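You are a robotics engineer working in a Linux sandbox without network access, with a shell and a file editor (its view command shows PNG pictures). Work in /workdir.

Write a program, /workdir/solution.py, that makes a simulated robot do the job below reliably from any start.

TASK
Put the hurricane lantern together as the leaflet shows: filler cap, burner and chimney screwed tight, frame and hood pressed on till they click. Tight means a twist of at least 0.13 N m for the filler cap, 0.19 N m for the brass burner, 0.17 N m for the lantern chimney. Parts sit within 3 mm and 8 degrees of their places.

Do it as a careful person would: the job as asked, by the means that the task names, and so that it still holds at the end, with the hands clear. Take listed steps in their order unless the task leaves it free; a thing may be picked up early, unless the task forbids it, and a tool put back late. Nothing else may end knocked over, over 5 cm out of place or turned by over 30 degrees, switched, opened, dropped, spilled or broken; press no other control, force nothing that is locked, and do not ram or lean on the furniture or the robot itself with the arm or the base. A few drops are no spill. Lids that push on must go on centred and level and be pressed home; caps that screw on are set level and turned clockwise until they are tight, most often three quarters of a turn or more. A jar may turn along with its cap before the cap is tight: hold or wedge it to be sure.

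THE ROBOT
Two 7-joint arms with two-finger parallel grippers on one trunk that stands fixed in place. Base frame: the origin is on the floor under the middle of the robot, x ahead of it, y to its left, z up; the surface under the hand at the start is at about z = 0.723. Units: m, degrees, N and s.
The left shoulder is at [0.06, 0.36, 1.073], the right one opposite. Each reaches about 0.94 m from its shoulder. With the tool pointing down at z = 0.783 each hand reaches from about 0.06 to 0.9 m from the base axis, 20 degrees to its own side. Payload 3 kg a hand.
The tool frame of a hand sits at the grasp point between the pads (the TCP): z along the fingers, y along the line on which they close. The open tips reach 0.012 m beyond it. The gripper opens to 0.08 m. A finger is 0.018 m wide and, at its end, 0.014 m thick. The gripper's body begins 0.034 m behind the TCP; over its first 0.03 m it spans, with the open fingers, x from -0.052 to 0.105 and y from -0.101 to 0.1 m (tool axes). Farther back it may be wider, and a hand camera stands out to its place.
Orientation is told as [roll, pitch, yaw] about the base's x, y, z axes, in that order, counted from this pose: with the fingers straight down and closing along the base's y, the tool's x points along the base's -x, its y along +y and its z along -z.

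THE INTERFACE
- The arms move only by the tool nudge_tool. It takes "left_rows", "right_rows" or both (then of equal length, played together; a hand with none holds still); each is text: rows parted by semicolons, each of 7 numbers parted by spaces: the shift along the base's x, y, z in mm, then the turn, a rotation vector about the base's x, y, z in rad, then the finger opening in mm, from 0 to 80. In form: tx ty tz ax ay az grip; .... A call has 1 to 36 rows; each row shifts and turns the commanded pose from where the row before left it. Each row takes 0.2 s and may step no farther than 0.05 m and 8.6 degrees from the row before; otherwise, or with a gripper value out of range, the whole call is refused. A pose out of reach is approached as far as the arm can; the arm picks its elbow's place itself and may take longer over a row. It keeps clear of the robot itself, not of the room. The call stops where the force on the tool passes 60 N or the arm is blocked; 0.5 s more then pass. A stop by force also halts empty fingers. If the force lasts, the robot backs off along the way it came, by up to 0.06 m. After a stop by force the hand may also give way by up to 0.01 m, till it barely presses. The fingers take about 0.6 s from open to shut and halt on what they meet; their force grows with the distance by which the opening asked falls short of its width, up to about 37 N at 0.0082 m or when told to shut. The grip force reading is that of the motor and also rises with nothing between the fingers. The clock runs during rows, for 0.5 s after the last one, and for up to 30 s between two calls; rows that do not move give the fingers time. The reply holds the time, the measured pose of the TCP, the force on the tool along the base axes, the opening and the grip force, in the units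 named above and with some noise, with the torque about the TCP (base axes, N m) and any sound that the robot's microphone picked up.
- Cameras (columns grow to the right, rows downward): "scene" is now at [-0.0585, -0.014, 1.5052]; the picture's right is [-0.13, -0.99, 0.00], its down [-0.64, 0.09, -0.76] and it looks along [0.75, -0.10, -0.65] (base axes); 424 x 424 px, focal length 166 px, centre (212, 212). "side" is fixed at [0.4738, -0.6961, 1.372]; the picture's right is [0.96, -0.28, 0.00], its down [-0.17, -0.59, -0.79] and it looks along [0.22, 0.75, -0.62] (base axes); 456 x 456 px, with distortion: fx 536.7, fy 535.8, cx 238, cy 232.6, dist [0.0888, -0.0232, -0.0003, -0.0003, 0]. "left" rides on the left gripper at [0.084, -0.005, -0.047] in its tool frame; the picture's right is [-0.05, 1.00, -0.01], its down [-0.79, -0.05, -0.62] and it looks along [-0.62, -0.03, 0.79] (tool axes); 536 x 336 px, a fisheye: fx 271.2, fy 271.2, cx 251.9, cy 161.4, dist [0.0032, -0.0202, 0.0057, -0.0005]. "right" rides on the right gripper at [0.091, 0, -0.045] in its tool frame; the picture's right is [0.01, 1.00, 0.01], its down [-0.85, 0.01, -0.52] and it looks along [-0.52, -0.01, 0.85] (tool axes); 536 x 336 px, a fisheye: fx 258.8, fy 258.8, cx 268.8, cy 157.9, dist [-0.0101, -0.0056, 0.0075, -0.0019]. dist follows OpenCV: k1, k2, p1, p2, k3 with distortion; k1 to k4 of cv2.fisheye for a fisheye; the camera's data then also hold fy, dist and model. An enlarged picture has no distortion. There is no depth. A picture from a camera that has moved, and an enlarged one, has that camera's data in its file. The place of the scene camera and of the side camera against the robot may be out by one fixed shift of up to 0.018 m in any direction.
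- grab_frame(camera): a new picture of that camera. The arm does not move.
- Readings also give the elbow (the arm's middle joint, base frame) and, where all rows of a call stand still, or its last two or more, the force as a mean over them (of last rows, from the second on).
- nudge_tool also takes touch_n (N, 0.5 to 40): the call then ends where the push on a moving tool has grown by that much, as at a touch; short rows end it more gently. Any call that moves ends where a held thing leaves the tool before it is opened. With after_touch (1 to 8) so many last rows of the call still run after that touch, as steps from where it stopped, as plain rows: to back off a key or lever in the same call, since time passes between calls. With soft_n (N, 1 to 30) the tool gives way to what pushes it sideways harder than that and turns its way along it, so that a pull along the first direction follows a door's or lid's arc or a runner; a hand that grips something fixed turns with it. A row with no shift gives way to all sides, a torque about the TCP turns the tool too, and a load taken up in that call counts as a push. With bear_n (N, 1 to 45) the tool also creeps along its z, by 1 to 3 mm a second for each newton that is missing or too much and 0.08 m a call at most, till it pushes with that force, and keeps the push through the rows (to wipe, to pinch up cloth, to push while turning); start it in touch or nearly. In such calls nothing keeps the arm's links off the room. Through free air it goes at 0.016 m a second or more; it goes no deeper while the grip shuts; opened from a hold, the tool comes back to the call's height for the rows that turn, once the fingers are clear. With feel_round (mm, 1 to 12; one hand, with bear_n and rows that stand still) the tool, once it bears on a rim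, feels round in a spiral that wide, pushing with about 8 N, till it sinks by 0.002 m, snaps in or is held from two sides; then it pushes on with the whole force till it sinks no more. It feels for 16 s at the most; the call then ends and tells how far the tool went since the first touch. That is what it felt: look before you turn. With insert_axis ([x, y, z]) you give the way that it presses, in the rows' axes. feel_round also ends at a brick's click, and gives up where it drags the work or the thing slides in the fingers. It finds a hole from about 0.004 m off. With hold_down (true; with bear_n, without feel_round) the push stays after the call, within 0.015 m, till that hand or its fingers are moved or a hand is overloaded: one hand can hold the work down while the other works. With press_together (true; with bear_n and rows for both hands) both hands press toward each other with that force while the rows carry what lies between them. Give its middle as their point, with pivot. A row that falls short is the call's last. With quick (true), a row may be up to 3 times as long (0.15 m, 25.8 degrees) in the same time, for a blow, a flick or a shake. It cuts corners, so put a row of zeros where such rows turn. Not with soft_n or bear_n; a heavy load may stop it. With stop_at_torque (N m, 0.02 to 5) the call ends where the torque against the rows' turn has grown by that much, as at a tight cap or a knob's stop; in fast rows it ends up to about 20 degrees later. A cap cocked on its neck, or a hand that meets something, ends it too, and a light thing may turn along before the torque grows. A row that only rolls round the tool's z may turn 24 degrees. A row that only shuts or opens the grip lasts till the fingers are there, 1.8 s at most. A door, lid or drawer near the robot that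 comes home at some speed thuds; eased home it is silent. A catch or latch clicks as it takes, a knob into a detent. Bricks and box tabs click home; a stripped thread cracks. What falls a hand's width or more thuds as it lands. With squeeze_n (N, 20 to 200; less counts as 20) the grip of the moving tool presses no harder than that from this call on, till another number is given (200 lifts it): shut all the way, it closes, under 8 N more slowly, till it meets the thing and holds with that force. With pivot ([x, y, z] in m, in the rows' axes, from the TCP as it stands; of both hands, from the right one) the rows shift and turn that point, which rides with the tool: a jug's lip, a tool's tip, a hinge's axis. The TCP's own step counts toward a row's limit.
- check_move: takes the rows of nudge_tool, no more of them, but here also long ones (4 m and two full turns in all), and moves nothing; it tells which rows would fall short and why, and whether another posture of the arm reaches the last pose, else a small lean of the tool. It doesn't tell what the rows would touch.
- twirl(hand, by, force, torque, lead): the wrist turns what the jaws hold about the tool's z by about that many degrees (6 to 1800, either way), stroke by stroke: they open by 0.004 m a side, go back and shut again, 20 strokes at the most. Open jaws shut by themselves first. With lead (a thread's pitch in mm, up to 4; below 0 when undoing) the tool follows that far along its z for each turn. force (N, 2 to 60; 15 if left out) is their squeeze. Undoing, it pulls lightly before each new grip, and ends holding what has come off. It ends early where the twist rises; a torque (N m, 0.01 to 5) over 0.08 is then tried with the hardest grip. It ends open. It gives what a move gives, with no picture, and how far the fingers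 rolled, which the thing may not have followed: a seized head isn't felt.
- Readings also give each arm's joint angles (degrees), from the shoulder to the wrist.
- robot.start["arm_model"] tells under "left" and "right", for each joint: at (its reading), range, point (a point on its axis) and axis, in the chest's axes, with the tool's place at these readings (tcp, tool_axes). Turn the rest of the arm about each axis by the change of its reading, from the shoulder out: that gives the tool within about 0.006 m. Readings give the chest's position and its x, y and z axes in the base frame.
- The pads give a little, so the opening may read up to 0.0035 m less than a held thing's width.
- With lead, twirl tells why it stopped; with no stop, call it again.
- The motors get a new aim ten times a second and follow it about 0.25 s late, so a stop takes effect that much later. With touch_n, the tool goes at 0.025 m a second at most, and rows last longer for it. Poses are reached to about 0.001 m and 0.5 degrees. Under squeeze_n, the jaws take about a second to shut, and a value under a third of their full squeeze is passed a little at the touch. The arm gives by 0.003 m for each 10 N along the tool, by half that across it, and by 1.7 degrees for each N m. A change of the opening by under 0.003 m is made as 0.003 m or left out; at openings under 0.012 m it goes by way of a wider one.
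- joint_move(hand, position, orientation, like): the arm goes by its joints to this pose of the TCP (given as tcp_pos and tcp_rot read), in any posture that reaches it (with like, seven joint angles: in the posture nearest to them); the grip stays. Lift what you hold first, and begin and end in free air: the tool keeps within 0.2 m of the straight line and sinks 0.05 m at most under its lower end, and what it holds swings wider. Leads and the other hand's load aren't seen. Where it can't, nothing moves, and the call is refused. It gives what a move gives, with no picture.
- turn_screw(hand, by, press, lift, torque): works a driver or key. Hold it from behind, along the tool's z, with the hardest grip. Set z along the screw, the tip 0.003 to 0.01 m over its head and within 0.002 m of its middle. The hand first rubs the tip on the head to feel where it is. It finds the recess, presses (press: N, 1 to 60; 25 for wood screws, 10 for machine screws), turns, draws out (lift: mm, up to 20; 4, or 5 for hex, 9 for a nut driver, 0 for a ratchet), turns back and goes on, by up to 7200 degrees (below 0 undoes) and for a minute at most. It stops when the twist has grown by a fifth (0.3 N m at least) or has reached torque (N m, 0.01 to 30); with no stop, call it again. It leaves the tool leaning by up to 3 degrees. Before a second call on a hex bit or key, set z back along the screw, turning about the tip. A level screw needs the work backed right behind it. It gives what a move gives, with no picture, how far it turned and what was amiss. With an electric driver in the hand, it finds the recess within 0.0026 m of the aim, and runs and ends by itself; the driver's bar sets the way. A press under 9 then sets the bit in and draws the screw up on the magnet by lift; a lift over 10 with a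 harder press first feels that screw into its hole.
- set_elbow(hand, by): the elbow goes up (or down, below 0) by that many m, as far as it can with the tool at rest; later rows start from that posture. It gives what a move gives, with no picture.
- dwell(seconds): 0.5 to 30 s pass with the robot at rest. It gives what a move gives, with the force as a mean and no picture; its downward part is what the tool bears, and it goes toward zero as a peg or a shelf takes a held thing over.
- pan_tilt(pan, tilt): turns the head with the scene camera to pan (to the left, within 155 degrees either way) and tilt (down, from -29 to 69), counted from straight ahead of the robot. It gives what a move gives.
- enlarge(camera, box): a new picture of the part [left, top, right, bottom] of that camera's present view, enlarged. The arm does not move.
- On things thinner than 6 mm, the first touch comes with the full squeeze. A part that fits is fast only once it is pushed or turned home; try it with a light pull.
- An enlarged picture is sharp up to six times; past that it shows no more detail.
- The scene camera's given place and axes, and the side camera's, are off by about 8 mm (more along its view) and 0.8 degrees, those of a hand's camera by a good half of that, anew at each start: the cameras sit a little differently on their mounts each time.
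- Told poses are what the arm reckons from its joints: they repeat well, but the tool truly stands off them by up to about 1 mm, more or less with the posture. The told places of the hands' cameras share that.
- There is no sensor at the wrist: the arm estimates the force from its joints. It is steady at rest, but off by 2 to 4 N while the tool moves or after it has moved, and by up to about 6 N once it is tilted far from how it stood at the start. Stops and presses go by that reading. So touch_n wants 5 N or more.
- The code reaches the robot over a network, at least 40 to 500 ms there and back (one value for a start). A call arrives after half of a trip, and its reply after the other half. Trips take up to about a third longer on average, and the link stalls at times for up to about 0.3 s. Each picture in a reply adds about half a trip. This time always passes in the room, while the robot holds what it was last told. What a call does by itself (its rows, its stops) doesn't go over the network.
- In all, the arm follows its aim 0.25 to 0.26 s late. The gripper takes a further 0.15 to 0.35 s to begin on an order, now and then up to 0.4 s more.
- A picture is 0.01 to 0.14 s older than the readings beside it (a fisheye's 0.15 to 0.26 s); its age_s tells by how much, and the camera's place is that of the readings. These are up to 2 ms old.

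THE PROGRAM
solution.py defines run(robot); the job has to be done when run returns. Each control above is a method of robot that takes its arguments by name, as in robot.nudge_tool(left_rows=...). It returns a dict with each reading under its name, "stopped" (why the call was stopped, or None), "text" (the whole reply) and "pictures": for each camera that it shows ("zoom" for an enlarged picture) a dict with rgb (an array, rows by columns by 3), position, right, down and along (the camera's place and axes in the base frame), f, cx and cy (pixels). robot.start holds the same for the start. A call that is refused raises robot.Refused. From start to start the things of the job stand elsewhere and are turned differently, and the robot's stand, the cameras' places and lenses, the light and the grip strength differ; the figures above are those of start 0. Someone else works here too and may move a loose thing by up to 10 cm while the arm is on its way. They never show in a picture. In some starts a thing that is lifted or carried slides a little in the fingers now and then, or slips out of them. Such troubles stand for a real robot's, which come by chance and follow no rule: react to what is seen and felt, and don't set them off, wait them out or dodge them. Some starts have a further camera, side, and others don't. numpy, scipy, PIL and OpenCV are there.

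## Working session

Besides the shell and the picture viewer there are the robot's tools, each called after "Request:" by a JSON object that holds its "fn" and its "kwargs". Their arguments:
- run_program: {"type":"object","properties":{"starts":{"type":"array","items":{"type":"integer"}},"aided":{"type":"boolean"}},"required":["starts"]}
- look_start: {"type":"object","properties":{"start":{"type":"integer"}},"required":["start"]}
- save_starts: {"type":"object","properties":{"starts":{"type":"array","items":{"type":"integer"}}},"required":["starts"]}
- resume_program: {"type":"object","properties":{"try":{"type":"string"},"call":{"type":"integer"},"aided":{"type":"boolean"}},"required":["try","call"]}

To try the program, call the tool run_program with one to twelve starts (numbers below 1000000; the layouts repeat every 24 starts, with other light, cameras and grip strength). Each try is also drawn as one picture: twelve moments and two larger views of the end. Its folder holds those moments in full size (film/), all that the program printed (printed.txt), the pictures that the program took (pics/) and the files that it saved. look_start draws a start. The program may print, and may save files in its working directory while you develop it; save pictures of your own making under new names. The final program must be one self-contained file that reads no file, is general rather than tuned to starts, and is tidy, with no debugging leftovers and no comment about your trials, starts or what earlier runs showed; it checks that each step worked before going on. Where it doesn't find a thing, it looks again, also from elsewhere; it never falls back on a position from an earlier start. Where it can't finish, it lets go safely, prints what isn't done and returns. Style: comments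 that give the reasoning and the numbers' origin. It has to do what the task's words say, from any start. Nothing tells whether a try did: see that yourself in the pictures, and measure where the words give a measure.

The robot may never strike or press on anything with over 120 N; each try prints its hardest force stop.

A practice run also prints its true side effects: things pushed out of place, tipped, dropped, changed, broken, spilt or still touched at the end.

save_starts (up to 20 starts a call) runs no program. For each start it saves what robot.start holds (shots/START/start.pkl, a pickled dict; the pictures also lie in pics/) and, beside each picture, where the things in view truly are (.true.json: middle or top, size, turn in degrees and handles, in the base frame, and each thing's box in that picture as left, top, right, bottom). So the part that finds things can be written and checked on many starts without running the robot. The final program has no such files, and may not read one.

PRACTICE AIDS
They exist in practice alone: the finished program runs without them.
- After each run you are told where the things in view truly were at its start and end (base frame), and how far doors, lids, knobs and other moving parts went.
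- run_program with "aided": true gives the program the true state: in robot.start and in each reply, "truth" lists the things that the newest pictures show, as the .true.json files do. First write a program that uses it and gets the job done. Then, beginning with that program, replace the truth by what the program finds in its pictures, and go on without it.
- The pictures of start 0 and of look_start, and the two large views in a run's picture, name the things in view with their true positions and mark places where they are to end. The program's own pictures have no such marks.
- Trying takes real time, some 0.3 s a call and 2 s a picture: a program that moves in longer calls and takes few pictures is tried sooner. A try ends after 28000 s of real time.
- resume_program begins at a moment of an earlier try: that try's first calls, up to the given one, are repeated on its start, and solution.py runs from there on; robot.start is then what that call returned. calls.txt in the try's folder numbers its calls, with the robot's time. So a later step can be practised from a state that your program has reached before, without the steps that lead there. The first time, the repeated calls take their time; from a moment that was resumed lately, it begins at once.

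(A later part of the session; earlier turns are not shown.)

```bash
cd /workdir && cat src/d_vision.py src/e_arms.py
```

```text
# --------------------------------------------------------------------------------------
# Pictures, and the fit of a shape to the edges in them.
# --------------------------------------------------------------------------------------

DIRECTIONS = 8  # the coarse search sorts edges into so many directions
# A fit's steps: how far (mm) an edge of the picture may lie from the shape's and still pull at it.
NARROW = (2.0, 1.2, 0.7, 0.4, 0.25)
WIDE = (4.0, 3.0, *NARROW)
FIXED = 1e-4  # the spread of something that a fit is not to change
COLOURS = ("blue", "brass", "plain")


def ramp(value, low, high):
    return np.clip((value - low) / (high - low), 0, 1)


def chroma(rgb):
    """How much bluer than red, and than green, whatever the brightness."""
    level = np.log(rgb.astype(np.float32) + 15)
    return level[..., 2:] - level[..., :2]


def edge_strength(across, whole, grain):
    """From 0 to 1, for a slope that stands out of the grain and lies mostly across a line."""
    clear = across ** 2 / (across ** 2 + (2.5 * grain) ** 2)
    bold = 0.6 + 0.4 * across / (across + 0.05)
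    return clear * bold * np.square(np.square(np.square(across / (whole + 1e-6))))


class Mount:
    """A camera's own errors: the shift (mm) and turn (mrad) against its told place, and its tint."""

    def __init__(self):
        self.error = np.zeros(6)
        self.tint = np.zeros(2)

    def correct(self, told):
        return told @ Pose(self.error[:3], rot(self.error[3:] / 1000))


class View:
    """An enlarged picture, which is a plain pinhole view. The blockers stand in its way."""

    def __init__(self, picture, mount, blockers=()):
        self.rgb, self.mount, self.blockers = picture["rgb"], mount, blockers
        self.told = camera_pose(picture)
        self.f = picture["f"]
        self.centre = np.array([picture["cx"], picture["cy"]]) - 0.5
        # In the logarithm an edge is as strong in the hand's shadow as in the light.
        level = cv2.GaussianBlur(np.log(self.rgb.astype(np.float32) + 25), (0, 0), 1.0)
        self.slope_x = cv2.Sobel(level, -1, 1, 0, scale=1 / 8)
        self.slope_y = cv2.Sobel(level, -1, 0, 1, scale=1 / 8)
        self.grain = max(0.002, float(np.median(np.sqrt((self.slope_x ** 2 + self.slope_y ** 2).sum(2)))))
        self.clue_maps = {}

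    @property
    def camera(self):
        return self.mount.correct(self.told)

    def project(self, points):
        q = self.camera.local(points)
        return self.centre + self.f * q[..., :2] / np.maximum(q[..., 2:], 1.0)

    def zoom(self, point):
        """Pixels to a mm at this point."""
        return self.f / max(self.camera.local(point)[2], 30.0)

    def shows(self, points):
        """Which points are inside the picture and not behind a blocker."""
        uv = self.project(points)
        seen = ((uv > 3) & (uv < np.array(self.rgb.shape[1::-1]) - 4)).all(-1)
        eye = self.camera.p
        for blocker in self.blockers if seen.any() else ():
            seen[seen] = ~blocker.hides(points[seen], eye)
        return seen

    def past(self, *blockers):
        """The same view, with more things in its way."""
        view = copy.copy(self)
        view.blockers = [*self.blockers, *blockers]
        return view

    def erase(self, thing):
        """Wipes out the edges of a thing that has been found, so that they are not taken for another's."""
        mask = np.zeros(self.rgb.shape[:2], np.uint8)
        for body in thing.shape.bodies:
            outline = cv2.convexHull(np.int32(self.project(thing.pose(body.surface(4.0)))))
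            cv2.fillConvexPoly(mask, outline, 1)
        mask = cv2.dilate(mask, np.ones((7, 7))) > 0
        self.slope_x[mask] = self.slope_y[mask] = 0
        for maps in self.clue_maps.values():
            maps[:, mask[::2, ::2]] = maps[:, mask[::2, ::2]] > 0

    def edges_across(self, uv, normals, reach):
        """Offsets (px) and strengths of the edges that cross each normal squarely."""
        steps = np.arange(-reach - 1, reach + 2, dtype=np.float32)
        at = (uv[:, None] + steps[:, None] * normals[:, None]).astype(np.float32)
        sx = cv2.remap(self.slope_x, at, None, cv2.INTER_LINEAR)
        sy = cv2.remap(self.slope_y, at, None, cv2.INTER_LINEAR)
        nx, ny = normals.astype(np.float32).T[:, :, None, None]
        across = np.sqrt(((sx * nx + sy * ny) ** 2).sum(2))
        whole = np.sqrt((sx ** 2 + sy ** 2).sum(2))[:, 1:-1]
        low, mid, high = across[:, :-2], across[:, 1:-1], across[:, 2:]
        peak = (mid >= low) & (mid > high)
        offsets = steps[1:-1] + peak * 0.5 * (high - low) / np.maximum(2 * mid - low - high, 1e-9)
        return offsets, peak * edge_strength(mid, whole, self.grain)

    def colours(self, rgb):
        """How well pixels agree with each of COLOURS. Against the table, the enamel's blue
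        stands 0.25 to 0.6 over its green and the brass's 0.2 to 0.9 under it, unless it glares."""
        over_red, over_green = np.moveaxis(chroma(rgb) - self.mount.tint, -1, 0)
        blue = ramp(over_green, 0.1, 0.25) * ramp(over_red, 0.2, 0.45)
        brass = np.maximum(ramp(-over_green, 0.12, 0.35), ramp(rgb[..., :2].min(-1).astype(float), 215, 245))
        return [blue, brass, ramp(np.hypot(over_red, over_green), 0.5, 0.25)]

    def clues(self, slack):
        """Half-size maps of each edge direction and each colour within slack (px) of a pixel.
        They hold 0 where the picture tells nothing, else 1 to 255."""
        size = 2 * max(1, round(slack / 2)) + 1
        if size not in self.clue_maps:
            rgb, sx, sy = (cv2.resize(layer, None, fx=0.5, fy=0.5, interpolation=cv2.INTER_AREA)
                           for layer in (self.rgb, self.slope_x, self.slope_y))
            xx, xy, yy = (sx * sx).sum(2), (sx * sy).sum(2), (sy * sy).sum(2)
            disc = cv2.getStructuringElement(cv2.MORPH_ELLIPSE, (size, size))
            layers = []
            for turn in np.pi * np.arange(DIRECTIONS, dtype=np.float32) / DIRECTIONS:
                across = np.sqrt(abs(xx * np.sin(turn) ** 2 - xy * np.sin(2 * turn) + yy * np.cos(turn) ** 2))
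                near = cv2.dilate(edge_strength(across, np.sqrt(xx + yy), self.grain), disc)
                layers.append(near - 0.7 * cv2.blur(near, (7 * size, 7 * size)))  # in clutter anything matches
            layers += [cv2.dilate(layer, disc) for layer in self.colours(rgb)]
            v, u = 8 * np.indices(xx[::4, ::4].shape) + 3.5
            rays = np.dstack([u - self.centre[0], v - self.centre[1], np.full(u.shape, self.f)])
            told = cv2.resize(np.uint8(self.shows(self.camera(300 * unit(rays)))), xx.shape[::-1])
            told[[0, -1]] = told[:, [0, -1]] = 0
            self.clue_maps[size] = ((1 + 254 * np.clip(layers, 0, 1)) * told).astype(np.uint8)
        return self.clue_maps[size]

    def tally(self, spots, offsets, layers, slack):
        """With a pattern of clues set on each spot: how many are borne out, and how many in view."""
        maps = self.clues(slack * self.zoom(spots.mean(0)))
        camera = self.camera
        q, t = camera.local(spots).astype(np.float32), (offsets @ camera.R).astype(np.float32)
        factor = np.float32(self.f / 2) / np.maximum(q[:, 2:] + t[:, 2], 1)
        u, v = (np.clip((q[:, k, None] + t[:, k]) * factor + np.float32(self.centre[k] / 2 + 0.25),
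                        0, maps.shape[2 - k] - 1).astype(np.int32) for k in (0, 1))
        found = maps.take((np.int32(layers) * maps.shape[1] + v) * maps.shape[2] + u)
        return np.array([found.sum(1) / 255, np.count_nonzero(found, 1)])

    def tally_edges(self, shape, spots, R, slack):
        pose = Pose(spots.mean(0), R)
        points, tangents = shape.edges(pose.local(self.camera.p), shape.extent / 7)
        du, dv = (self.project(pose(points + tangents)) - self.project(pose(points))).T
        return self.tally(spots, points @ R.T, np.rint(np.arctan2(dv, du) / np.pi * DIRECTIONS) % DIRECTIONS, slack)


def camera_pose(picture):
    axes = np.c_[picture["right"], picture["down"], picture["along"]]
    return Pose(1000 * np.asarray(picture["position"]), rot(rotvec(axes)))


class Match:
    """The edge points of a shape in one view, with the picture's edges near each."""

    def __init__(self, view, shape, pose, scale, reach):
        self.view = view
        points, tangents = shape.edges(pose.local(view.camera.p) / scale, max(0.7, shape.extent / 35))
        world = pose(scale * points)
        uv = view.project(world)
        run = view.project(world + tangents @ pose.R.T) - uv
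        self.zoom = view.zoom(pose(scale * shape.middle))
        keep = view.shows(world) & (np.linalg.norm(run, axis=1) > 0.2 * self.zoom)
        self.points, self.uv = points[keep], uv[keep]
        self.normals = unit(run[keep, ::-1] * [1, -1])
        if keep.any():
            self.offsets, self.strengths = view.edges_across(self.uv, self.normals, int(reach * self.zoom) + 3)

    def misses(self, pose, scale, blur):
        """For each point: how far off its likely edge it is (px), and how sure that edge is."""
        now = ((self.view.project(pose(scale * self.points)) - self.uv) * self.normals).sum(1)
        miss = now[:, None] - self.offsets
        weight = self.strengths * np.exp(-0.5 * (miss / max(blur * self.zoom, 0.8)) ** 2)
        total = weight.sum(1) + 1e-9
        return (weight * miss).sum(1) / total, total / (total + 0.15), weight.max(1)


class Fit:
    """A shape's pose, with the share of its edges that the pictures bear out."""

    def __init__(self, pose, scale, support):
        self.pose, self.scale, self.support = pose, scale, support


def fit(shape, views, guess, blurs=NARROW, shift=10.0, tilt=10.0,
        scale_spread=FIXED ** 2, mount=None, anchors=()):
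    """Pulls the shape's edges onto those of the pictures, ever more choosily (blurs, in mm).
    shift, tilt and scale_spread tell how far the first guess may be off. With a mount, that
    camera's seat is solved for too, helped by anchors: (view, shape, known pose)."""
    pose, scale = guess, 1.0
    # The mount's spreads are the stated ones for a hand camera: 4 to 5 mm and 0.45 degrees.
    spread = np.r_[np.ones(3) * shift, np.radians([tilt, tilt, FIXED if shape.is_round else 20.0]),
                   scale_spread, np.array([3, 3, 5, 8, 8, 8]) * (1.0 if mount else FIXED)]
    for blur in blurs:
        matches = [Match(view, shape, pose, scale, 2.5 * blur) for view in views]
        matches = [match for match in matches if len(match.points)]
        if not matches:
            return Fit(pose, scale, 0.0)
        fixed = [(Match(*anchor, 1.0, 2.5 * blur), anchor[2], 1.0) for anchor in anchors]
        for _ in range(5):
            middle = pose(scale * shape.middle)
            drift = np.r_[middle - guess(shape.middle), rotvec(guess.R.T @ pose.R),
                          scale - 1, mount.error if mount else np.zeros(6)]
            normal, right = np.diag(spread ** -2.0), -drift / spread ** 2
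            for match, place, size in [(match, pose, scale) for match in matches] + fixed:
                view, camera = match.view, match.view.camera
                miss, weight, _ = match.misses(place, size, blur)
                arm = match.points - shape.middle
                q = camera.local(place(size * match.points))
                by_q = view.f / q[:, 2:] * np.c_[match.normals, -(match.normals * q[:, :2]).sum(1) / q[:, 2]]
                by_world = by_q @ camera.R.T * (place is pose)
                by_own = by_world @ pose.R
                by_mount = np.c_[-by_q, np.cross(by_q, q) / 1000] * (view.mount is mount)
                slopes = np.c_[by_world, scale * np.cross(arm, by_own), (arm * by_own).sum(1), by_mount]
                # Neighbouring points err together, so each counts as good to 2 blurs + 0.5 mm only.
                weight = weight / ((2 * blur + 0.5) * match.zoom) ** 2
                normal += slopes.T @ (slopes * weight[:, None])
                right -= slopes.T @ (weight * miss)
            step = 1.5 * np.linalg.solve(normal, right)  # soft matches understate the miss
            scale += step[6]
            R = pose.R @ rot(step[3:6])
            pose = Pose(middle + step[:3] - R @ (scale * shape.middle), R)
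            if mount:
                mount.error = mount.error + step[7:]
    support = np.concatenate([match.misses(pose, scale, max(blur, 0.4))[2] for match in matches]).mean()
    return Fit(pose, scale, float(support))


def likeliest(shape, views, guesses, blur=1.5):
    """The guess with the most edge points near edges of the pictures, beyond the 0.3 that chance gives."""
    def evidence(pose):
        matches = [Match(view, shape, pose, 1.0, 2 * blur) for view in views]
        return sum((match.misses(pose, 1.0, blur)[2] - 0.3).sum() for match in matches if len(match.points))
    return max(guesses, key=evidence)


def orientations(shape, tilts):
    """All ways round at these tilts, with steps of about 12 mm at the shape's ends."""
    turns = []
    for tilt in tilts:
        sweep = shape.extent * (abs(np.sin(np.radians(tilt))) if shape.is_round else 1)
        count = int(np.clip(2 * np.pi * sweep / 12, 8, 30)) if sweep > 1 else 1
        turns += [about(Z, 360 * k / count) @ about(X, tilt) for k in range(count)]
    return turns


def grid(xs, ys, zs):
    return np.stack(np.meshgrid(xs, ys, zs, indexing="ij"), -1).reshape(-1, 3).astype(float)


def search(shape, views, floor, turns, slack=2.5, count=6):
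    """Rests the shape on every point of the floor, in every turn, and returns the likeliest poses.
    Its outline is worked out once for each patch of 90 mm, and only where its colour shows."""
    layer = DIRECTIONS + COLOURS.index(shape.colour)
    patches = np.unique(floor[:, :2] // 90 @ [1, 1000], return_inverse=True)[1]
    found = []
    for patch in np.unique(patches):
        ground = floor[patches == patch]
        probes = ground[::23, None] + shape.swatch
        seeing = [view for view in views if view.shows(probes).mean() > 0.1]
        if sum(view.tally(ground, shape.swatch, layer, slack)[0].max() for view in seeing) < 3:
            continue
        for R in turns:
            spots = ground + shape.rest(R)
            hits, tried = sum(view.tally(spots, shape.swatch @ R.T, layer, slack) for view in seeing)
            colour = hits / (tried + 1)
            spots, colour = spots[colour > 0.55], colour[colour > 0.55]
            if len(spots):
                hits, tried = sum(view.tally_edges(shape, spots, R, slack) for view in seeing)
                score = colour * hits / (tried + 30)  # a few edge points prove little
                found.append((score.max(), Pose(spots[score.argmax()], R)))
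    best = []
    for _, pose in sorted(found, key=lambda entry: -entry[0]):
        rivals = sum(np.linalg.norm(other(shape.middle) - pose(shape.middle)) < shape.extent for other in best)
        if rivals < min(3, len(turns)) and len(best) < count:
            best.append(pose)
    return best
# --------------------------------------------------------------------------------------
# The arms: their reach, their bulk, their moves and their cameras.
# --------------------------------------------------------------------------------------

class Trouble(Exception):
    """A step did not go as planned."""


class Box:
    def __init__(self, pose, low, high):
        self.pose, self.low, self.high = pose, np.minimum(low, high), np.maximum(low, high)

    def hides(self, points, eye, margin=1.5):
        p = self.pose.local(points)
        ray = self.pose.local(eye) - p + 1e-9
        a, b = (self.low - margin - p) / ray, (self.high + margin - p) / ray
        return np.maximum(np.minimum(a, b).max(-1), 0) < np.minimum(np.maximum(a, b).min(-1), 1)


# Corners in tool axes, from the data sheet and from pictures that one hand took of the other.
# A finger's y counts from its pad's face.
FINGER = [((-9, 0, -8), (9, 14.5, 12)), ((-10, 5, -17), (10, 21, -8)), ((-10.5, 7, -36), (10.5, 26, -17))]
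PALM = [((-21, -102, -105), (21, 102, -34)), ((-53, -18, -90), (0, 18, -45)),
        ((-46, -46, -270), (46, 46, -100)), ((-75, 0, -155), (0, 75, -105))]
CAMERA = [((72, -22, -92), (116, 22, -47)), ((20, -8, -105), (80, 8, -65))]
# Balls that cover the forearm, which passes the wrist on one side: how far behind it, how far aside, radius.
FOREARM = [(0, 0, 65), (0, 80, 60), (80, 75, 60), (160, 45, 65), (240, 5, 70)]
FULL_STRETCH = 717.0  # shoulder to wrist; the links add up to 719


def finger_corners(opening):
    return [[(x, side * (y + opening / 2), z) for x, y, z in corners] for corners in FINGER for side in (1, -1)]


def hand_points(opening):
    """Points all over the hand, closer on the fingers."""
    points = []
    for boxes, spacing in ((finger_corners(opening), 4), (PALM + CAMERA, 12)):
        for low, high in boxes:
            block = grid(*(np.linspace(a, b, 2 + int(abs(b - a) / spacing)) for a, b in zip(low, high)))
            points.append(block[((block == low) | (block == high)).any(1)])
    return np.vstack(points)


def finger_outline(opening):
    """The straight edges of the fingers that their own hand's camera sees, measured in its pictures."""
    lines = opening / 2 * Y + np.array([
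        [(8.8, 9.7, -4.9), (8.8, 9.6, 10.35)], [(8.8, 1.5, 10.35), (8.8, 14.5, 10.35)],
        [(8.8, 8.7, -4.9), (-8.8, 8.7, -5.1)], [(-8.8, 1.5, -5.1), (-8.8, 8.7, -5.1)],
        [(8.8, 1.5, -4.9), (8.8, 8.7, -4.9)], [(-8.8, 7.8, -5.1), (-10, 16.9, -21)],
        [(8.8, 14.5, 10.35), (8.8, 14.7, -4.9)], [(8.8, 15.8, -4.9), (10.4, 26.75, -24)]])
    return Shape([Lines(lines), Lines(lines * [1, -1, 1])])


class Link:
    """The line to the robot, with its newest readings and the clicks heard so far."""

    def __init__(self, robot):
        self.robot, self.readings, self.clicks = robot, robot.start, 0

    def call(self, name, **arguments):
        try:
            reply = getattr(self.robot, name)(**arguments)
        except self.robot.Refused as refusal:
            raise Trouble(f"{name} was refused: {refusal}")
        if "left_tcp_pos" in reply:
            self.readings = reply
        self.clicks += bool(re.search("heard:.*(snap|click)", reply["text"]))
        return reply


class Arm:
    def __init__(self, link, name):
        self.link, self.name = link, name
        self.side = 1 if name == "left" else -1
        self.opening = 80.0
        start = link.robot.start
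        chest = Pose(1000 * np.array(start["chest position"]), np.array(start["chest axes"]).T)
        model = start["arm_model"][name]
        self.zero = np.radians(model["at"])
        self.low, self.high = np.radians(model["range"]).T
        self.pivots = chest(1000 * np.array(model["point"]))
        self.axes = unit(np.array(model["axis"])) @ chest.R.T
        self.zero_tool = chest @ Pose(1000 * np.array(model["tcp"]), np.array(model["tool_axes"]).T)
        self.shoulder = self.pivots[0]
        picture = start["pictures"][name]
        self.lens = picture["f"], np.array([picture["cx"], picture["cy"]]), picture["rgb"].shape[1::-1]
        self.camera_seat = self.pose.inverse() @ camera_pose(picture)
        self.mount = Mount()
        self.aim = self.pose  # rows count from this commanded pose; the tool hunts round it by 0.5 mm

    # ---- readings

    def read(self, what):
        return np.array(self.link.readings[f"{self.name}_{what}"], float)

    @property
    def pose(self):
        turn = Rotation.from_euler("xyz", self.read("tcp_rot"), degrees=True).as_matrix()
        return Pose(1000 * self.read("tcp_pos"), turn @ DOWN)

    @property
    def width(self):
        return 1000 * float(self.read("gripper_width"))

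    @property
    def force(self):
        return self.read("wrist_force")

    @property
    def twist(self):
        return self.read("wrist_torque")[2]

    def rolled(self, start):
        return heading(start.R.T @ self.aim.R[:, 0])

    def bearing(self, point):
        return heading(point - self.shoulder)

    def distance(self, points):
        return np.linalg.norm((points - self.shoulder)[..., :2], axis=-1)

    # ---- reach

    def chain(self, joints):
        """Tool pose and joint axes for many postures at once."""
        R, p = np.eye(3)[None].repeat(len(joints), 0), np.zeros((len(joints), 3))
        axes, pivots = [], []
        for axis, pivot, turn in zip(self.axes, self.pivots, (joints - self.zero).T):
            axes.append(R @ axis)
            pivots.append(R @ pivot + p)
            R = R @ rot(turn[:, None] * axis)
            p = pivots[-1] - R @ pivot
        return R @ self.zero_tool.p + p, R @ self.zero_tool.R, np.stack(axes, 1), np.stack(pivots, 1)

    def solve(self, poses):
        """Postures for tool poses, and the slack of each: how many mm the arm could still stretch,
        less if a joint is near its stop (1 mm a degree). Below 0 the pose is out of reach."""
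        p, R = np.array([pose.p for pose in poses]), np.array([pose.R for pose in poses])
        usual = np.radians([0, 35, 0, 95, 0, 50, 0])  # elbow up, hand down over the table
        joints = usual[None].repeat(len(p), 0)
        joints[:, 0] = np.arctan2(*(p - self.shoulder)[:, 1::-1].T) * self.axes[0, 2]
        _, now, axes, _ = self.chain(joints)
        own = now.transpose(0, 2, 1) @ R
        roll = np.arctan2(own[:, 1, 0] - own[:, 0, 1], own[:, 0, 0] + own[:, 1, 1])
        middle = (self.low[6] + self.high[6]) / 2
        roll *= np.sign((axes[:, 6] * now[:, :, 2]).sum(1))
        joints[:, 6] = middle + np.radians(wrap(np.degrees(roll - middle)))
        for _ in range(25):
            at, now, axes, pivots = self.chain(joints)
            miss = np.c_[(p - at) / 300, rotvec(R @ now.transpose(0, 2, 1))]
            slopes = np.concatenate([np.cross(axes, at[:, None] - pivots) / 300, axes], 2)
            normal = slopes.transpose(0, 2, 1) @ slopes + 0.002 * np.eye(6)
            step = (slopes @ np.linalg.solve(normal, miss[..., None]))[..., 0]
            joints = joints + step / np.maximum(1, np.abs(step).max(1, keepdims=True) / 0.4)
            joints[:, 3] = np.maximum(joints[:, 3], np.radians(30))  # the arm is straight at 27
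        stretch = FULL_STRETCH - np.linalg.norm(pivots[:, 4] + p - at - self.shoulder, axis=1)
        stops = np.degrees(np.minimum(joints - self.low, self.high - joints).min(1)) - 4
        slack = np.minimum(stretch, stops)
        return joints, np.where(np.linalg.norm(miss, axis=1) < 0.01, slack, np.minimum(slack, -1))

    def bulk(self, poses, joints, points):
        """Where the points that ride with the tool are at each pose, and the forearm's underside."""
        _, _, axes, pivots = self.chain(joints)
        wrist, back = pivots[:, 4], -axes[:, 4] * np.sign(self.axes[4] @ (self.pivots[4] - self.pivots[3]))
        dome = unit(grid(range(-3, 4), range(-3, 4), (-3, -1)))
        balls = [(wrist + behind * back - aside * axes[:, 5])[:, None] + radius * dome
                 for behind, aside, radius in FOREARM]
        return np.concatenate([[pose(points) for pose in poses], *balls], 1, dtype=np.float32)

    # ---- moves

    def move(self, *poses, step=5.0, turn=8.0, jaws=None, **options):
        """Goes through the poses with at most step mm and turn degrees a row, comes to rest, and then
        sets the jaws. Tells whether one of the stops that were asked for ended the move."""
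        rows, first = [], self.aim
        for pose in poses:
            distance, angle = self.aim.gap(pose)
            count = max(1, int(np.ceil(max(distance / step, angle / turn))))
            rows += [(*(pose.p - self.aim.p) / count, *rotvec(pose.R @ self.aim.R.T) / count, self.opening)] * count
            self.aim = pose
        rows += [(0, 0, 0, 0, 0, 0, self.opening)] * (2 if poses else 0)
        if jaws is not None:
            self.opening = min(jaws, 80.0)
            rows.append((0, 0, 0, 0, 0, 0, self.opening))
        last, self.aim = self.aim, first
        for start in range(0, len(rows), 36):
            text = ";".join(" ".join(f"{value:.5f}" for value in row) for row in rows[start:start + 36])
            reply = self.link.call("nudge_tool", **{f"{self.name}_rows": text}, **options)
            stopped = reply["stopped"] or "out of reach" in reply["text"] and "it is out of reach"
            if stopped:
                self.aim = self.pose
                if "row's line" in reply["text"]:  # a touch leaves the commanded pose on its line
                    way = last.p - first.p
                    self.aim = first.toward(last, (self.pose.p - first.p) @ way / (way @ way))
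                if "asked" in stopped and options.keys() & {"touch_n", "stop_at_torque"}:
                    return True
                raise Trouble(stopped)
        self.aim = last
        return False

    def shift(self, by, **options):
        return self.move(self.aim.moved(by), **options)

    def roll(self, angle, turn, **options):
        """About the fingers' axis; clockwise, seen from the wrist, for an angle above 0."""
        return self.move(self.aim @ Pose(R=about(Z, angle)), turn=turn, **options)

    def ease(self, **options):
        """Takes all load off the tool."""
        self.move(self.pose, **options)

    def raise_elbow(self):
        """The elbow wanders sideways from move to move, but the plans reckon with it up."""
        planned = self.chain(self.solve([self.pose])[0])[3][0, 3]
        if np.linalg.norm(planned - 1000 * self.read("elbow")) > 40:
            self.link.call("set_elbow", hand=self.name, by=0.2)

    def press(self, push, unloaded, rounds=4):
        """Bears down with this push (N) and with none sideways, or till something gives way.
        unloaded is the force reading in free air.
        Far out, the arm gives by 0.55 mm a newton and, as it does, strays outward by 0.3 of that."""
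        outward, level = unit((self.pose.p - self.shoulder) * [1, 1, 0]), self.pose.p[2]
        for _ in range(rounds):
            force = self.force - unloaded
            if (abs(push - force[2]) < 3 and np.hypot(*force[:2]) < 4) or self.pose.p[2] < level - 1:
                break
            self.shift(0.55 * (force[2] - push) * (Z + 0.3 * outward) + 0.15 * force * [1, 1, 0])

    # ---- pictures

    def look(self, point, radius, at_fingers=False):
        """An enlarged picture of as much of the ball round a point as the camera has in view."""
        q = self.mount.correct(self.pose @ self.camera_seat).local(point)
        f, centre, size = self.lens
        half = np.clip(f * np.arcsin(min(1, radius / np.linalg.norm(q))), size[0] / 12, size[1] / 2)
        middle = centre + f * np.arctan2(np.hypot(q[0], q[1]), q[2]) * unit(q[:2])
        middle = np.clip(middle, half, np.array(size) - half)
        box = [int(value) for value in (*(middle - half), *(middle + half))]
        picture = self.link.call("enlarge", camera=self.name, box=box)["pictures"]["zoom"]
        blockers = [] if at_fingers else finger_corners(self.width) + PALM[:1]
        return View(picture, self.mount, [Box(self.pose, *corners) for corners in blockers])
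```

```bash
cd /workdir && cat src/f_bench.py
```

```text
# --------------------------------------------------------------------------------------
# The bench: what stands where, and how a hand gets about over it.
# --------------------------------------------------------------------------------------

TABLE_Z = 723.0  # as the task tells it, good to 10 mm; the tank's foot then tells it better
# Where the cameras go to look the table over (x, y, height over it), and where to if that was not enough.
SURVEYS = [[(560, 390, 397), (560, 180, 397), (560, -230, 397), (560, -30, 397)],
           [(610, 500, 380), (590, 290, 380), (560, 80, 380), (610, -340, 380), (590, -130, 380)]]
ANY_TURN = range(0, 360, 6)


class Relief:
    """The height of everything on the table, in cells of 2 mm: tight, and with room to spare."""
    XS, YS = np.arange(200, 1150, 2), np.arange(-800, 900, 2)

    def __init__(self, board, things, clear=None):
        cells = grid(self.XS, self.YS, [0]).reshape(len(self.XS), -1, 3)
        along, across, _ = np.moveaxis(board.pose.local(cells), -1, 0)
        half = board.shape.cloud.max(0)
        behind, beside = along - half[0], abs(across) - half[1]
        ground = board.pose.p[2] - BOARD_THICKNESS * ((abs(along) > half[0]) | (beside > 0))
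        tops = np.zeros(ground.shape, np.float32)
        for thing in things:
            np.maximum.at(tops, self.cell(thing.cloud), thing.cloud[:, 2])
        # What stands round the board is not charted. Whatever is beside it is taken for 65 mm
        # high, and behind it the leaflet for leaning back; but none of it stands where a part does.
        uncharted = np.maximum(65 * (beside > 20), np.clip(2.2 * (behind - 25), 0, 260))
        prop = 0
        if clear is not None:
            beyond = (cells - clear.pose(2 * clear.shape.middle))[..., :2] @ unit(clear.pose.axis[:2])
            prop = uncharted * clear.propped * (beyond > -1)
            uncharted = uncharted * (np.linalg.norm((cells - clear.middle)[..., :2], axis=-1) > clear.shape.radius + 20)
        disc = cv2.getStructuringElement(cv2.MORPH_ELLIPSE, (13, 13))
        self.tight = np.maximum(ground + prop, cv2.dilate(tops, np.ones((3, 3))))
        self.roomy = np.maximum(ground + uncharted, cv2.dilate(tops, disc) + 6)

    def cell(self, points):
        return tuple(np.clip((points[..., k] - axis[0] + 1) // 2, 0, len(axis) - 1).astype(np.int16)
                     for k, axis in enumerate((self.XS, self.YS)))

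    def depths(self, points):
        """How deep points lie under the tight relief, and under the roomy one."""
        cell = self.cell(points)
        return self.tight[cell] - points[..., 2], self.roomy[cell] - points[..., 2]

    def costs(self, arm, poses, opening):
        """How bad each tool pose is: about 1 for being a little cramped, endless out of reach."""
        joints, slack = arm.solve(poses)
        costs = np.full(len(poses), np.inf)
        good = np.flatnonzero(slack > 4)
        if len(good):
            tight, roomy = self.depths(arm.bulk([poses[k] for k in good], joints[good], hand_points(opening)))
            costs[good] = (25 * np.clip(tight.max(1), 0, 30) + np.clip(roomy, 0, 8).sum(1) / 100
                           + 3 * ramp(slack[good], 25, 4) ** 2)
        return costs


class Bench:
    def __init__(self, robot):
        self.link = Link(robot)
        self.arms = [Arm(self.link, "left"), Arm(self.link, "right")]
        self.arm = self.arms[0]  # the one at work; the other is parked
        self.lantern = make_parts(1.0)[0]  # the tank, and all that has been put on it
        self.loose = []  # the parts that are still to go on
        self.board = self.stands = None
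        self.load = self.hold = None  # the part in the hand, and its pose in the tool's axes
        self.measured_by = None  # the arm that measured the lantern's pose last

    # ---- getting about

    def standing(self, but=None):
        things = [self.lantern, self.stands, *self.loose]
        return [thing for thing in things if thing and thing.pose and thing not in (but, self.load)]

    def relief(self, but=None):
        board = self.board or Thing(make_board(2.0)[0], Pose([650, 0, TABLE_Z + 15]))
        return Relief(board, self.standing(but), but)

    def travel(self, goal, arm=None):
        """Up as far as need be, across and down. The tool turns as it would if the joints went
        straight from one posture to the other, which keeps the wrist off its stops."""
        arm = arm or self.arm
        start = arm.pose
        first, last = arm.solve([start, goal])[0]
        count = 2 + int(max(start.gap(goal)[0] / 25, np.degrees(abs(last - first)[4:].max()) / 7))
        shares = np.linspace(0, 1, count)
        joints = first + shares[:, None] * (last - first)
        path = [Pose(start.toward(goal, share).p, R) for share, R in zip(shares, arm.chain(joints)[1])]
        points = np.vstack([hand_points(opening) for opening in np.linspace(arm.width, arm.opening, 3)])
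        if self.load:
            points = np.vstack([points, self.hold(self.load.shape.cloud)])
        depths = self.relief().depths(arm.bulk(path, arm.solve(path)[0], points))[1].max(1)
        cruise = max([pose.p[2] + depth + 10 for pose, depth in zip(path, depths) if depth > -10], default=0)
        path = [pose.moved(max(0, cruise - pose.p[2]) * Z) for pose in path]
        arm.move(*path, goal, step=26 if self.load else 40)
        arm.aim = arm.aim.toward(arm.pose, 0.25)  # in free air, errors of this reckoning fade

    def park(self, arm):
        """Beside the table, out of the other arm's way."""
        pose = Pose([450, 420 * arm.side, TABLE_Z + 290], tool_axes(0))
        if arm.pose.gap(pose)[0] > 20:
            self.travel(pose, arm)

    def use(self, arm):
        for other in self.arms:
            if other is not arm:
                self.park(other)
        self.arm = arm
        arm.raise_elbow()

    def nearer_arm(self, point):
        return min(self.arms, key=lambda arm: arm.distance(point))

    # ---- close looks

    def look_from(self, thing, turn, distance=190):
        """A picture of a thing from one side (turn) of the arm's bearing: as steep and as near as
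        the arm's reach and the things in the way allow."""
        arm, middle, radius = self.arm, thing.middle, thing.shape.extent + 12
        poses, wishes = [], []
        for more, lean, aside in itertools.product((0, 40, 90, 150), (0, 10, 20, 30, 40), (0, -15, 15, 40)):
            R = tool_axes(arm.bearing(middle) + turn + aside * np.sign(turn), lean)
            ray = R @ about(Y, -28) @ Z  # midway between the picture's upper edge and the fingertips
            poses.append(Pose(middle - (max(distance, 2.5 * radius) + more) * ray - R @ arm.camera_seat.p, R))
            wishes.append(more / 50 + abs(lean - 5) / 15 + abs(aside) / 15)
        sights = np.linspace(middle, [pose(arm.camera_seat.p) for pose in poses], 60)
        blocked = (self.relief(thing).depths(sights)[0] > 0).any(0)
        costs = self.relief().costs(arm, poses, arm.opening) + wishes + 6 * blocked
        if not np.isfinite(costs.min()):
            raise Trouble("it is too far away to look at")
        self.travel(poses[costs.argmin()])
        return arm.look(middle, radius)

    def look_round(self, thing):
        self.arm.opening = 80
        return [self.look_from(thing, turn) for turn in (-25, 25)]

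    def locate(self, part):
        """Measures a loose part from two sides."""
        views = [view.past(*self.standing(part)) for view in self.look_round(part)]
        found = fit(part.shape, views, part.pose, blurs=WIDE)
        upright = found.pose.tilt < 3
        if upright:
            found = fit(part.shape, views, Pose(found.pose.p, swing(found.pose.axis, Z) @ found.pose.R), tilt=FIXED)
        if found.support < 0.6 * part.clarity:
            part.mistaken.append(part.pose)
            raise Trouble("it is not where it was seen")
        part.pose = found.pose
        if part.shape.is_round:  # with its x axis level, one of its grasps is level too
            part.pose.R = np.eye(3) if upright else about(Z, heading(found.pose.axis) + 90) @ about(X, found.pose.tilt)

    def measure_lantern(self, newest=None):
        """Measures the lantern from two sides, with the part that has just been put on it in view."""
        lantern = self.lantern
        added = [Thing(newest.shape, lantern.pose @ newest.seat)] if newest else []
        whole = Thing(lantern.shape.joined(newest.shape, newest.seat), lantern.pose) if newest else lantern
        views = self.look_round(whole)
        self.follow_lantern([view.past(*added) for view in views], ANY_TURN)
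        self.measured_by = self.arm
        return views

    def follow_lantern(self, views, turns=(), **options):
        found = self.fit_lantern(views, turns, **options)
        if found.support < 0.25:
            raise Trouble("the lantern is not where it was seen")
        self.lantern.pose = found.pose

    def fit_lantern(self, views, turns, **options):
        """If it may have turned by one of these angles: first its axis, then which way round it stands."""
        shape, guess = self.lantern.shape, self.lantern.pose
        if turns:
            axis = fit(shape.core(), views, guess, blurs=(6, 4, 2.5, 1.5), tilt=FIXED, **options).pose
            guess = likeliest(shape, views, [axis @ Pose(R=about(Z, turn)) for turn in turns], blur=2)
        return fit(shape, views, guess, blurs=WIDE, tilt=FIXED, **options)

    def calibrate(self, arm, first):
        """Finds how a hand's camera truly sits, from its own fingers and from the tank, far and near.
        The first hand also measures the tank's size, which is returned."""
        self.use(arm)
        views, fingers = [], []
        for turn, distance, arm.opening in ((0, 330, 10), (-35, 190, 40), (35, 190, 80)):
            views.append(self.look_from(self.lantern, turn, distance))
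            view = arm.look(arm.pose(-8 * Z), arm.width / 2 + 34, at_fingers=True)
            fingers.append((view, finger_outline(arm.width), arm.pose))
        steps = np.arange(-13, 14)
        shifts = grid(steps, steps, 1.3 * steps)
        hits, tried = sum(view.tally_edges(shape, pose.p - shifts @ view.told.R.T, pose.R, 0.6)
                          for view, shape, pose in fingers)
        arm.mount.error = np.r_[shifts[np.argmax(hits / (tried + 60))], 0, 0, 0]
        freedom = {"scale_spread": 0.03} if first else {"shift": 0.3}
        guess = self.fit_lantern(views, ANY_TURN, **freedom).pose if first else self.lantern.pose
        found = fit(self.lantern.shape, views, guess, blurs=(2, 1.2, 1.2, 0.7, 0.7, 0.4, 0.25, 0.25), tilt=FIXED,
                    mount=arm.mount, anchors=fingers, **freedom)
        if found.support < 0.4:
            raise Trouble("what looked like the tank is something else")
        self.lantern.pose, self.measured_by = found.pose, arm
        return found.scale

    # ---- looking the table over

    def scan(self, viewpoints):
        """Four enlarged pictures from each viewpoint, with the fingers leaned back out of the way."""
        views, R = [], tool_axes(0, -8)
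        for x, y, height in viewpoints:
            eye = np.array([x, y, TABLE_Z + height])
            self.use(self.nearer_arm(eye))
            self.arm.opening = 80
            self.travel(Pose(eye - R @ self.arm.camera_seat.p, R))
            views += [self.arm.look(spot, 140) for spot in grid((x + 70, x + 265), (y - 110, y + 110), [TABLE_Z])]
        for arm in self.arms:
            arm.mount.tint = np.median([chroma(view.rgb[::8, ::8]) for view in views if view.mount is arm.mount], (0, 1, 2))
        return views

    def floor(self, step, lift=0.0, behind=False):
        """Points all over the table, either short of the leaflet or behind the board."""
        if not self.board:
            return grid(np.arange(495, 990, step), np.arange(-540, 720, step), [TABLE_Z + BOARD_THICKNESS])
        points = grid(np.arange(480, 1010, step), np.arange(-540, 720, step),
                      [self.board.pose.p[2] - BOARD_THICKNESS / 2 + lift])
        return points[(self.board.pose.local(points)[:, 0] > self.board.shape.cloud[:, 0].max() + 30) == behind]

    def find_lantern(self, views):
        core = self.lantern.shape.core()
        poses = search(core, views, self.floor(4), [np.eye(3)], slack=4 if self.board else 7, count=1)
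        if not poses:
            raise Trouble("the tank is nowhere to be seen")
        self.lantern.pose = poses[0]

    def set_up(self, viewpoints):
        """Finds the tank, checks both cameras on it, and then finds the board and the parts."""
        views = self.scan(viewpoints)
        self.lantern = make_parts(1.0)[0]
        self.find_lantern(views)
        near, far = sorted(self.arms, key=lambda arm: arm.distance(self.lantern.middle))
        scale, pose = self.calibrate(near, first=True), self.lantern.pose
        self.lantern, *self.loose = make_parts(scale)
        self.lantern.pose = pose
        self.calibrate(far, first=False)
        for view in views:
            view.clue_maps.clear()

        rim, stands = make_board(scale)
        floor = pose.p + grid(np.arange(-130, 100, 5), np.arange(-200, 200, 5), [0])
        poses = search(rim, views, floor, [about(Z, turn) for turn in np.arange(-15, 16, 1.5)], slack=4, count=1)
        found = fit(rim, views, poses[0], blurs=(3, 2, 1), shift=(10, 10, FIXED), tilt=FIXED) if poses else None
        if not found or found.support < 0.3:
            raise Trouble("the felt board is nowhere to be seen")
        self.board, self.stands = Thing(rim, found.pose), Thing(stands, found.pose)
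        self.find_parts(views)

    def survey(self, viewpoints):
        """Looks the table over again, after something has been moved or dropped."""
        views = self.scan(viewpoints)
        self.find_lantern(views)
        self.follow_lantern(showing(views, self.lantern.middle), ANY_TURN)
        self.measured_by = None
        self.find_parts([view.past(self.lantern) for view in views])

    def find_parts(self, views):
        """The big, plainly seen parts come first, so that their knobs are not taken for small parts.
        A merit is about 0.9 for the true part and under 0.5 for a chance likeness."""
        for view in views:
            view.erase(self.lantern)
            view.erase(Thing(Shape(self.stands.shape.bodies[:3]), self.stands.pose))  # the empty ones
        for part in sorted(self.loose, key=lambda part: (part.name == "globe", -part.shape.extent)):
            pose, merit = None, 0.35
            for likelihood, guesses in self.guesses(part, views):
                for guess in guesses:
                    seeing = showing(views, guess(part.shape.middle))
                    found = fit(part.shape, seeing, guess, blurs=(3, 2, 1.2, 0.7, 0.5), shift=(10, 10, 2))
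                    doubts = sum(found.pose.gap(wrong)[0] < 10 for wrong in part.mistaken)
                    doubts += angle_between(found.pose.axis, guess.axis) / 20
                    worth = likelihood * found.support / part.clarity * 0.7 ** doubts
                    if worth > merit:
                        pose, merit = found.pose, worth
                if merit > 0.55:
                    break
            part.pose = pose
            for view in views if pose else ():
                view.erase(part)

    def guesses(self, part, views):
        """Poses to try, the likelier ones first. The frame mostly lies on its side and the plate on
        its stand. Else a part stands, unless it leans on something or has fallen. Behind the board,
        it may well be one of the leaflet's drawings."""
        if part.pose:
            yield 1.0, [part.pose]
        usual = ((75,), 0) if part.name == "frame" else ((0,), 14 * (part.name == "plate"))
        step = 4 if part.name == "frame" else 2.5
        for likelihood, tilts, lift, behind in dict.fromkeys([
                (1.0, *usual, False), (1.0, (0,), 0, False), (0.8, usual[0], 0, True), (0.85, (20, 50, 80, 105, 180), 0, False)]):
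            yield likelihood, search(part.shape, views, self.floor(step, lift, behind), orientations(part.shape, tilts), step)


def showing(views, point):
    return [view for view in views if view.shows(point[None])[0]]
```

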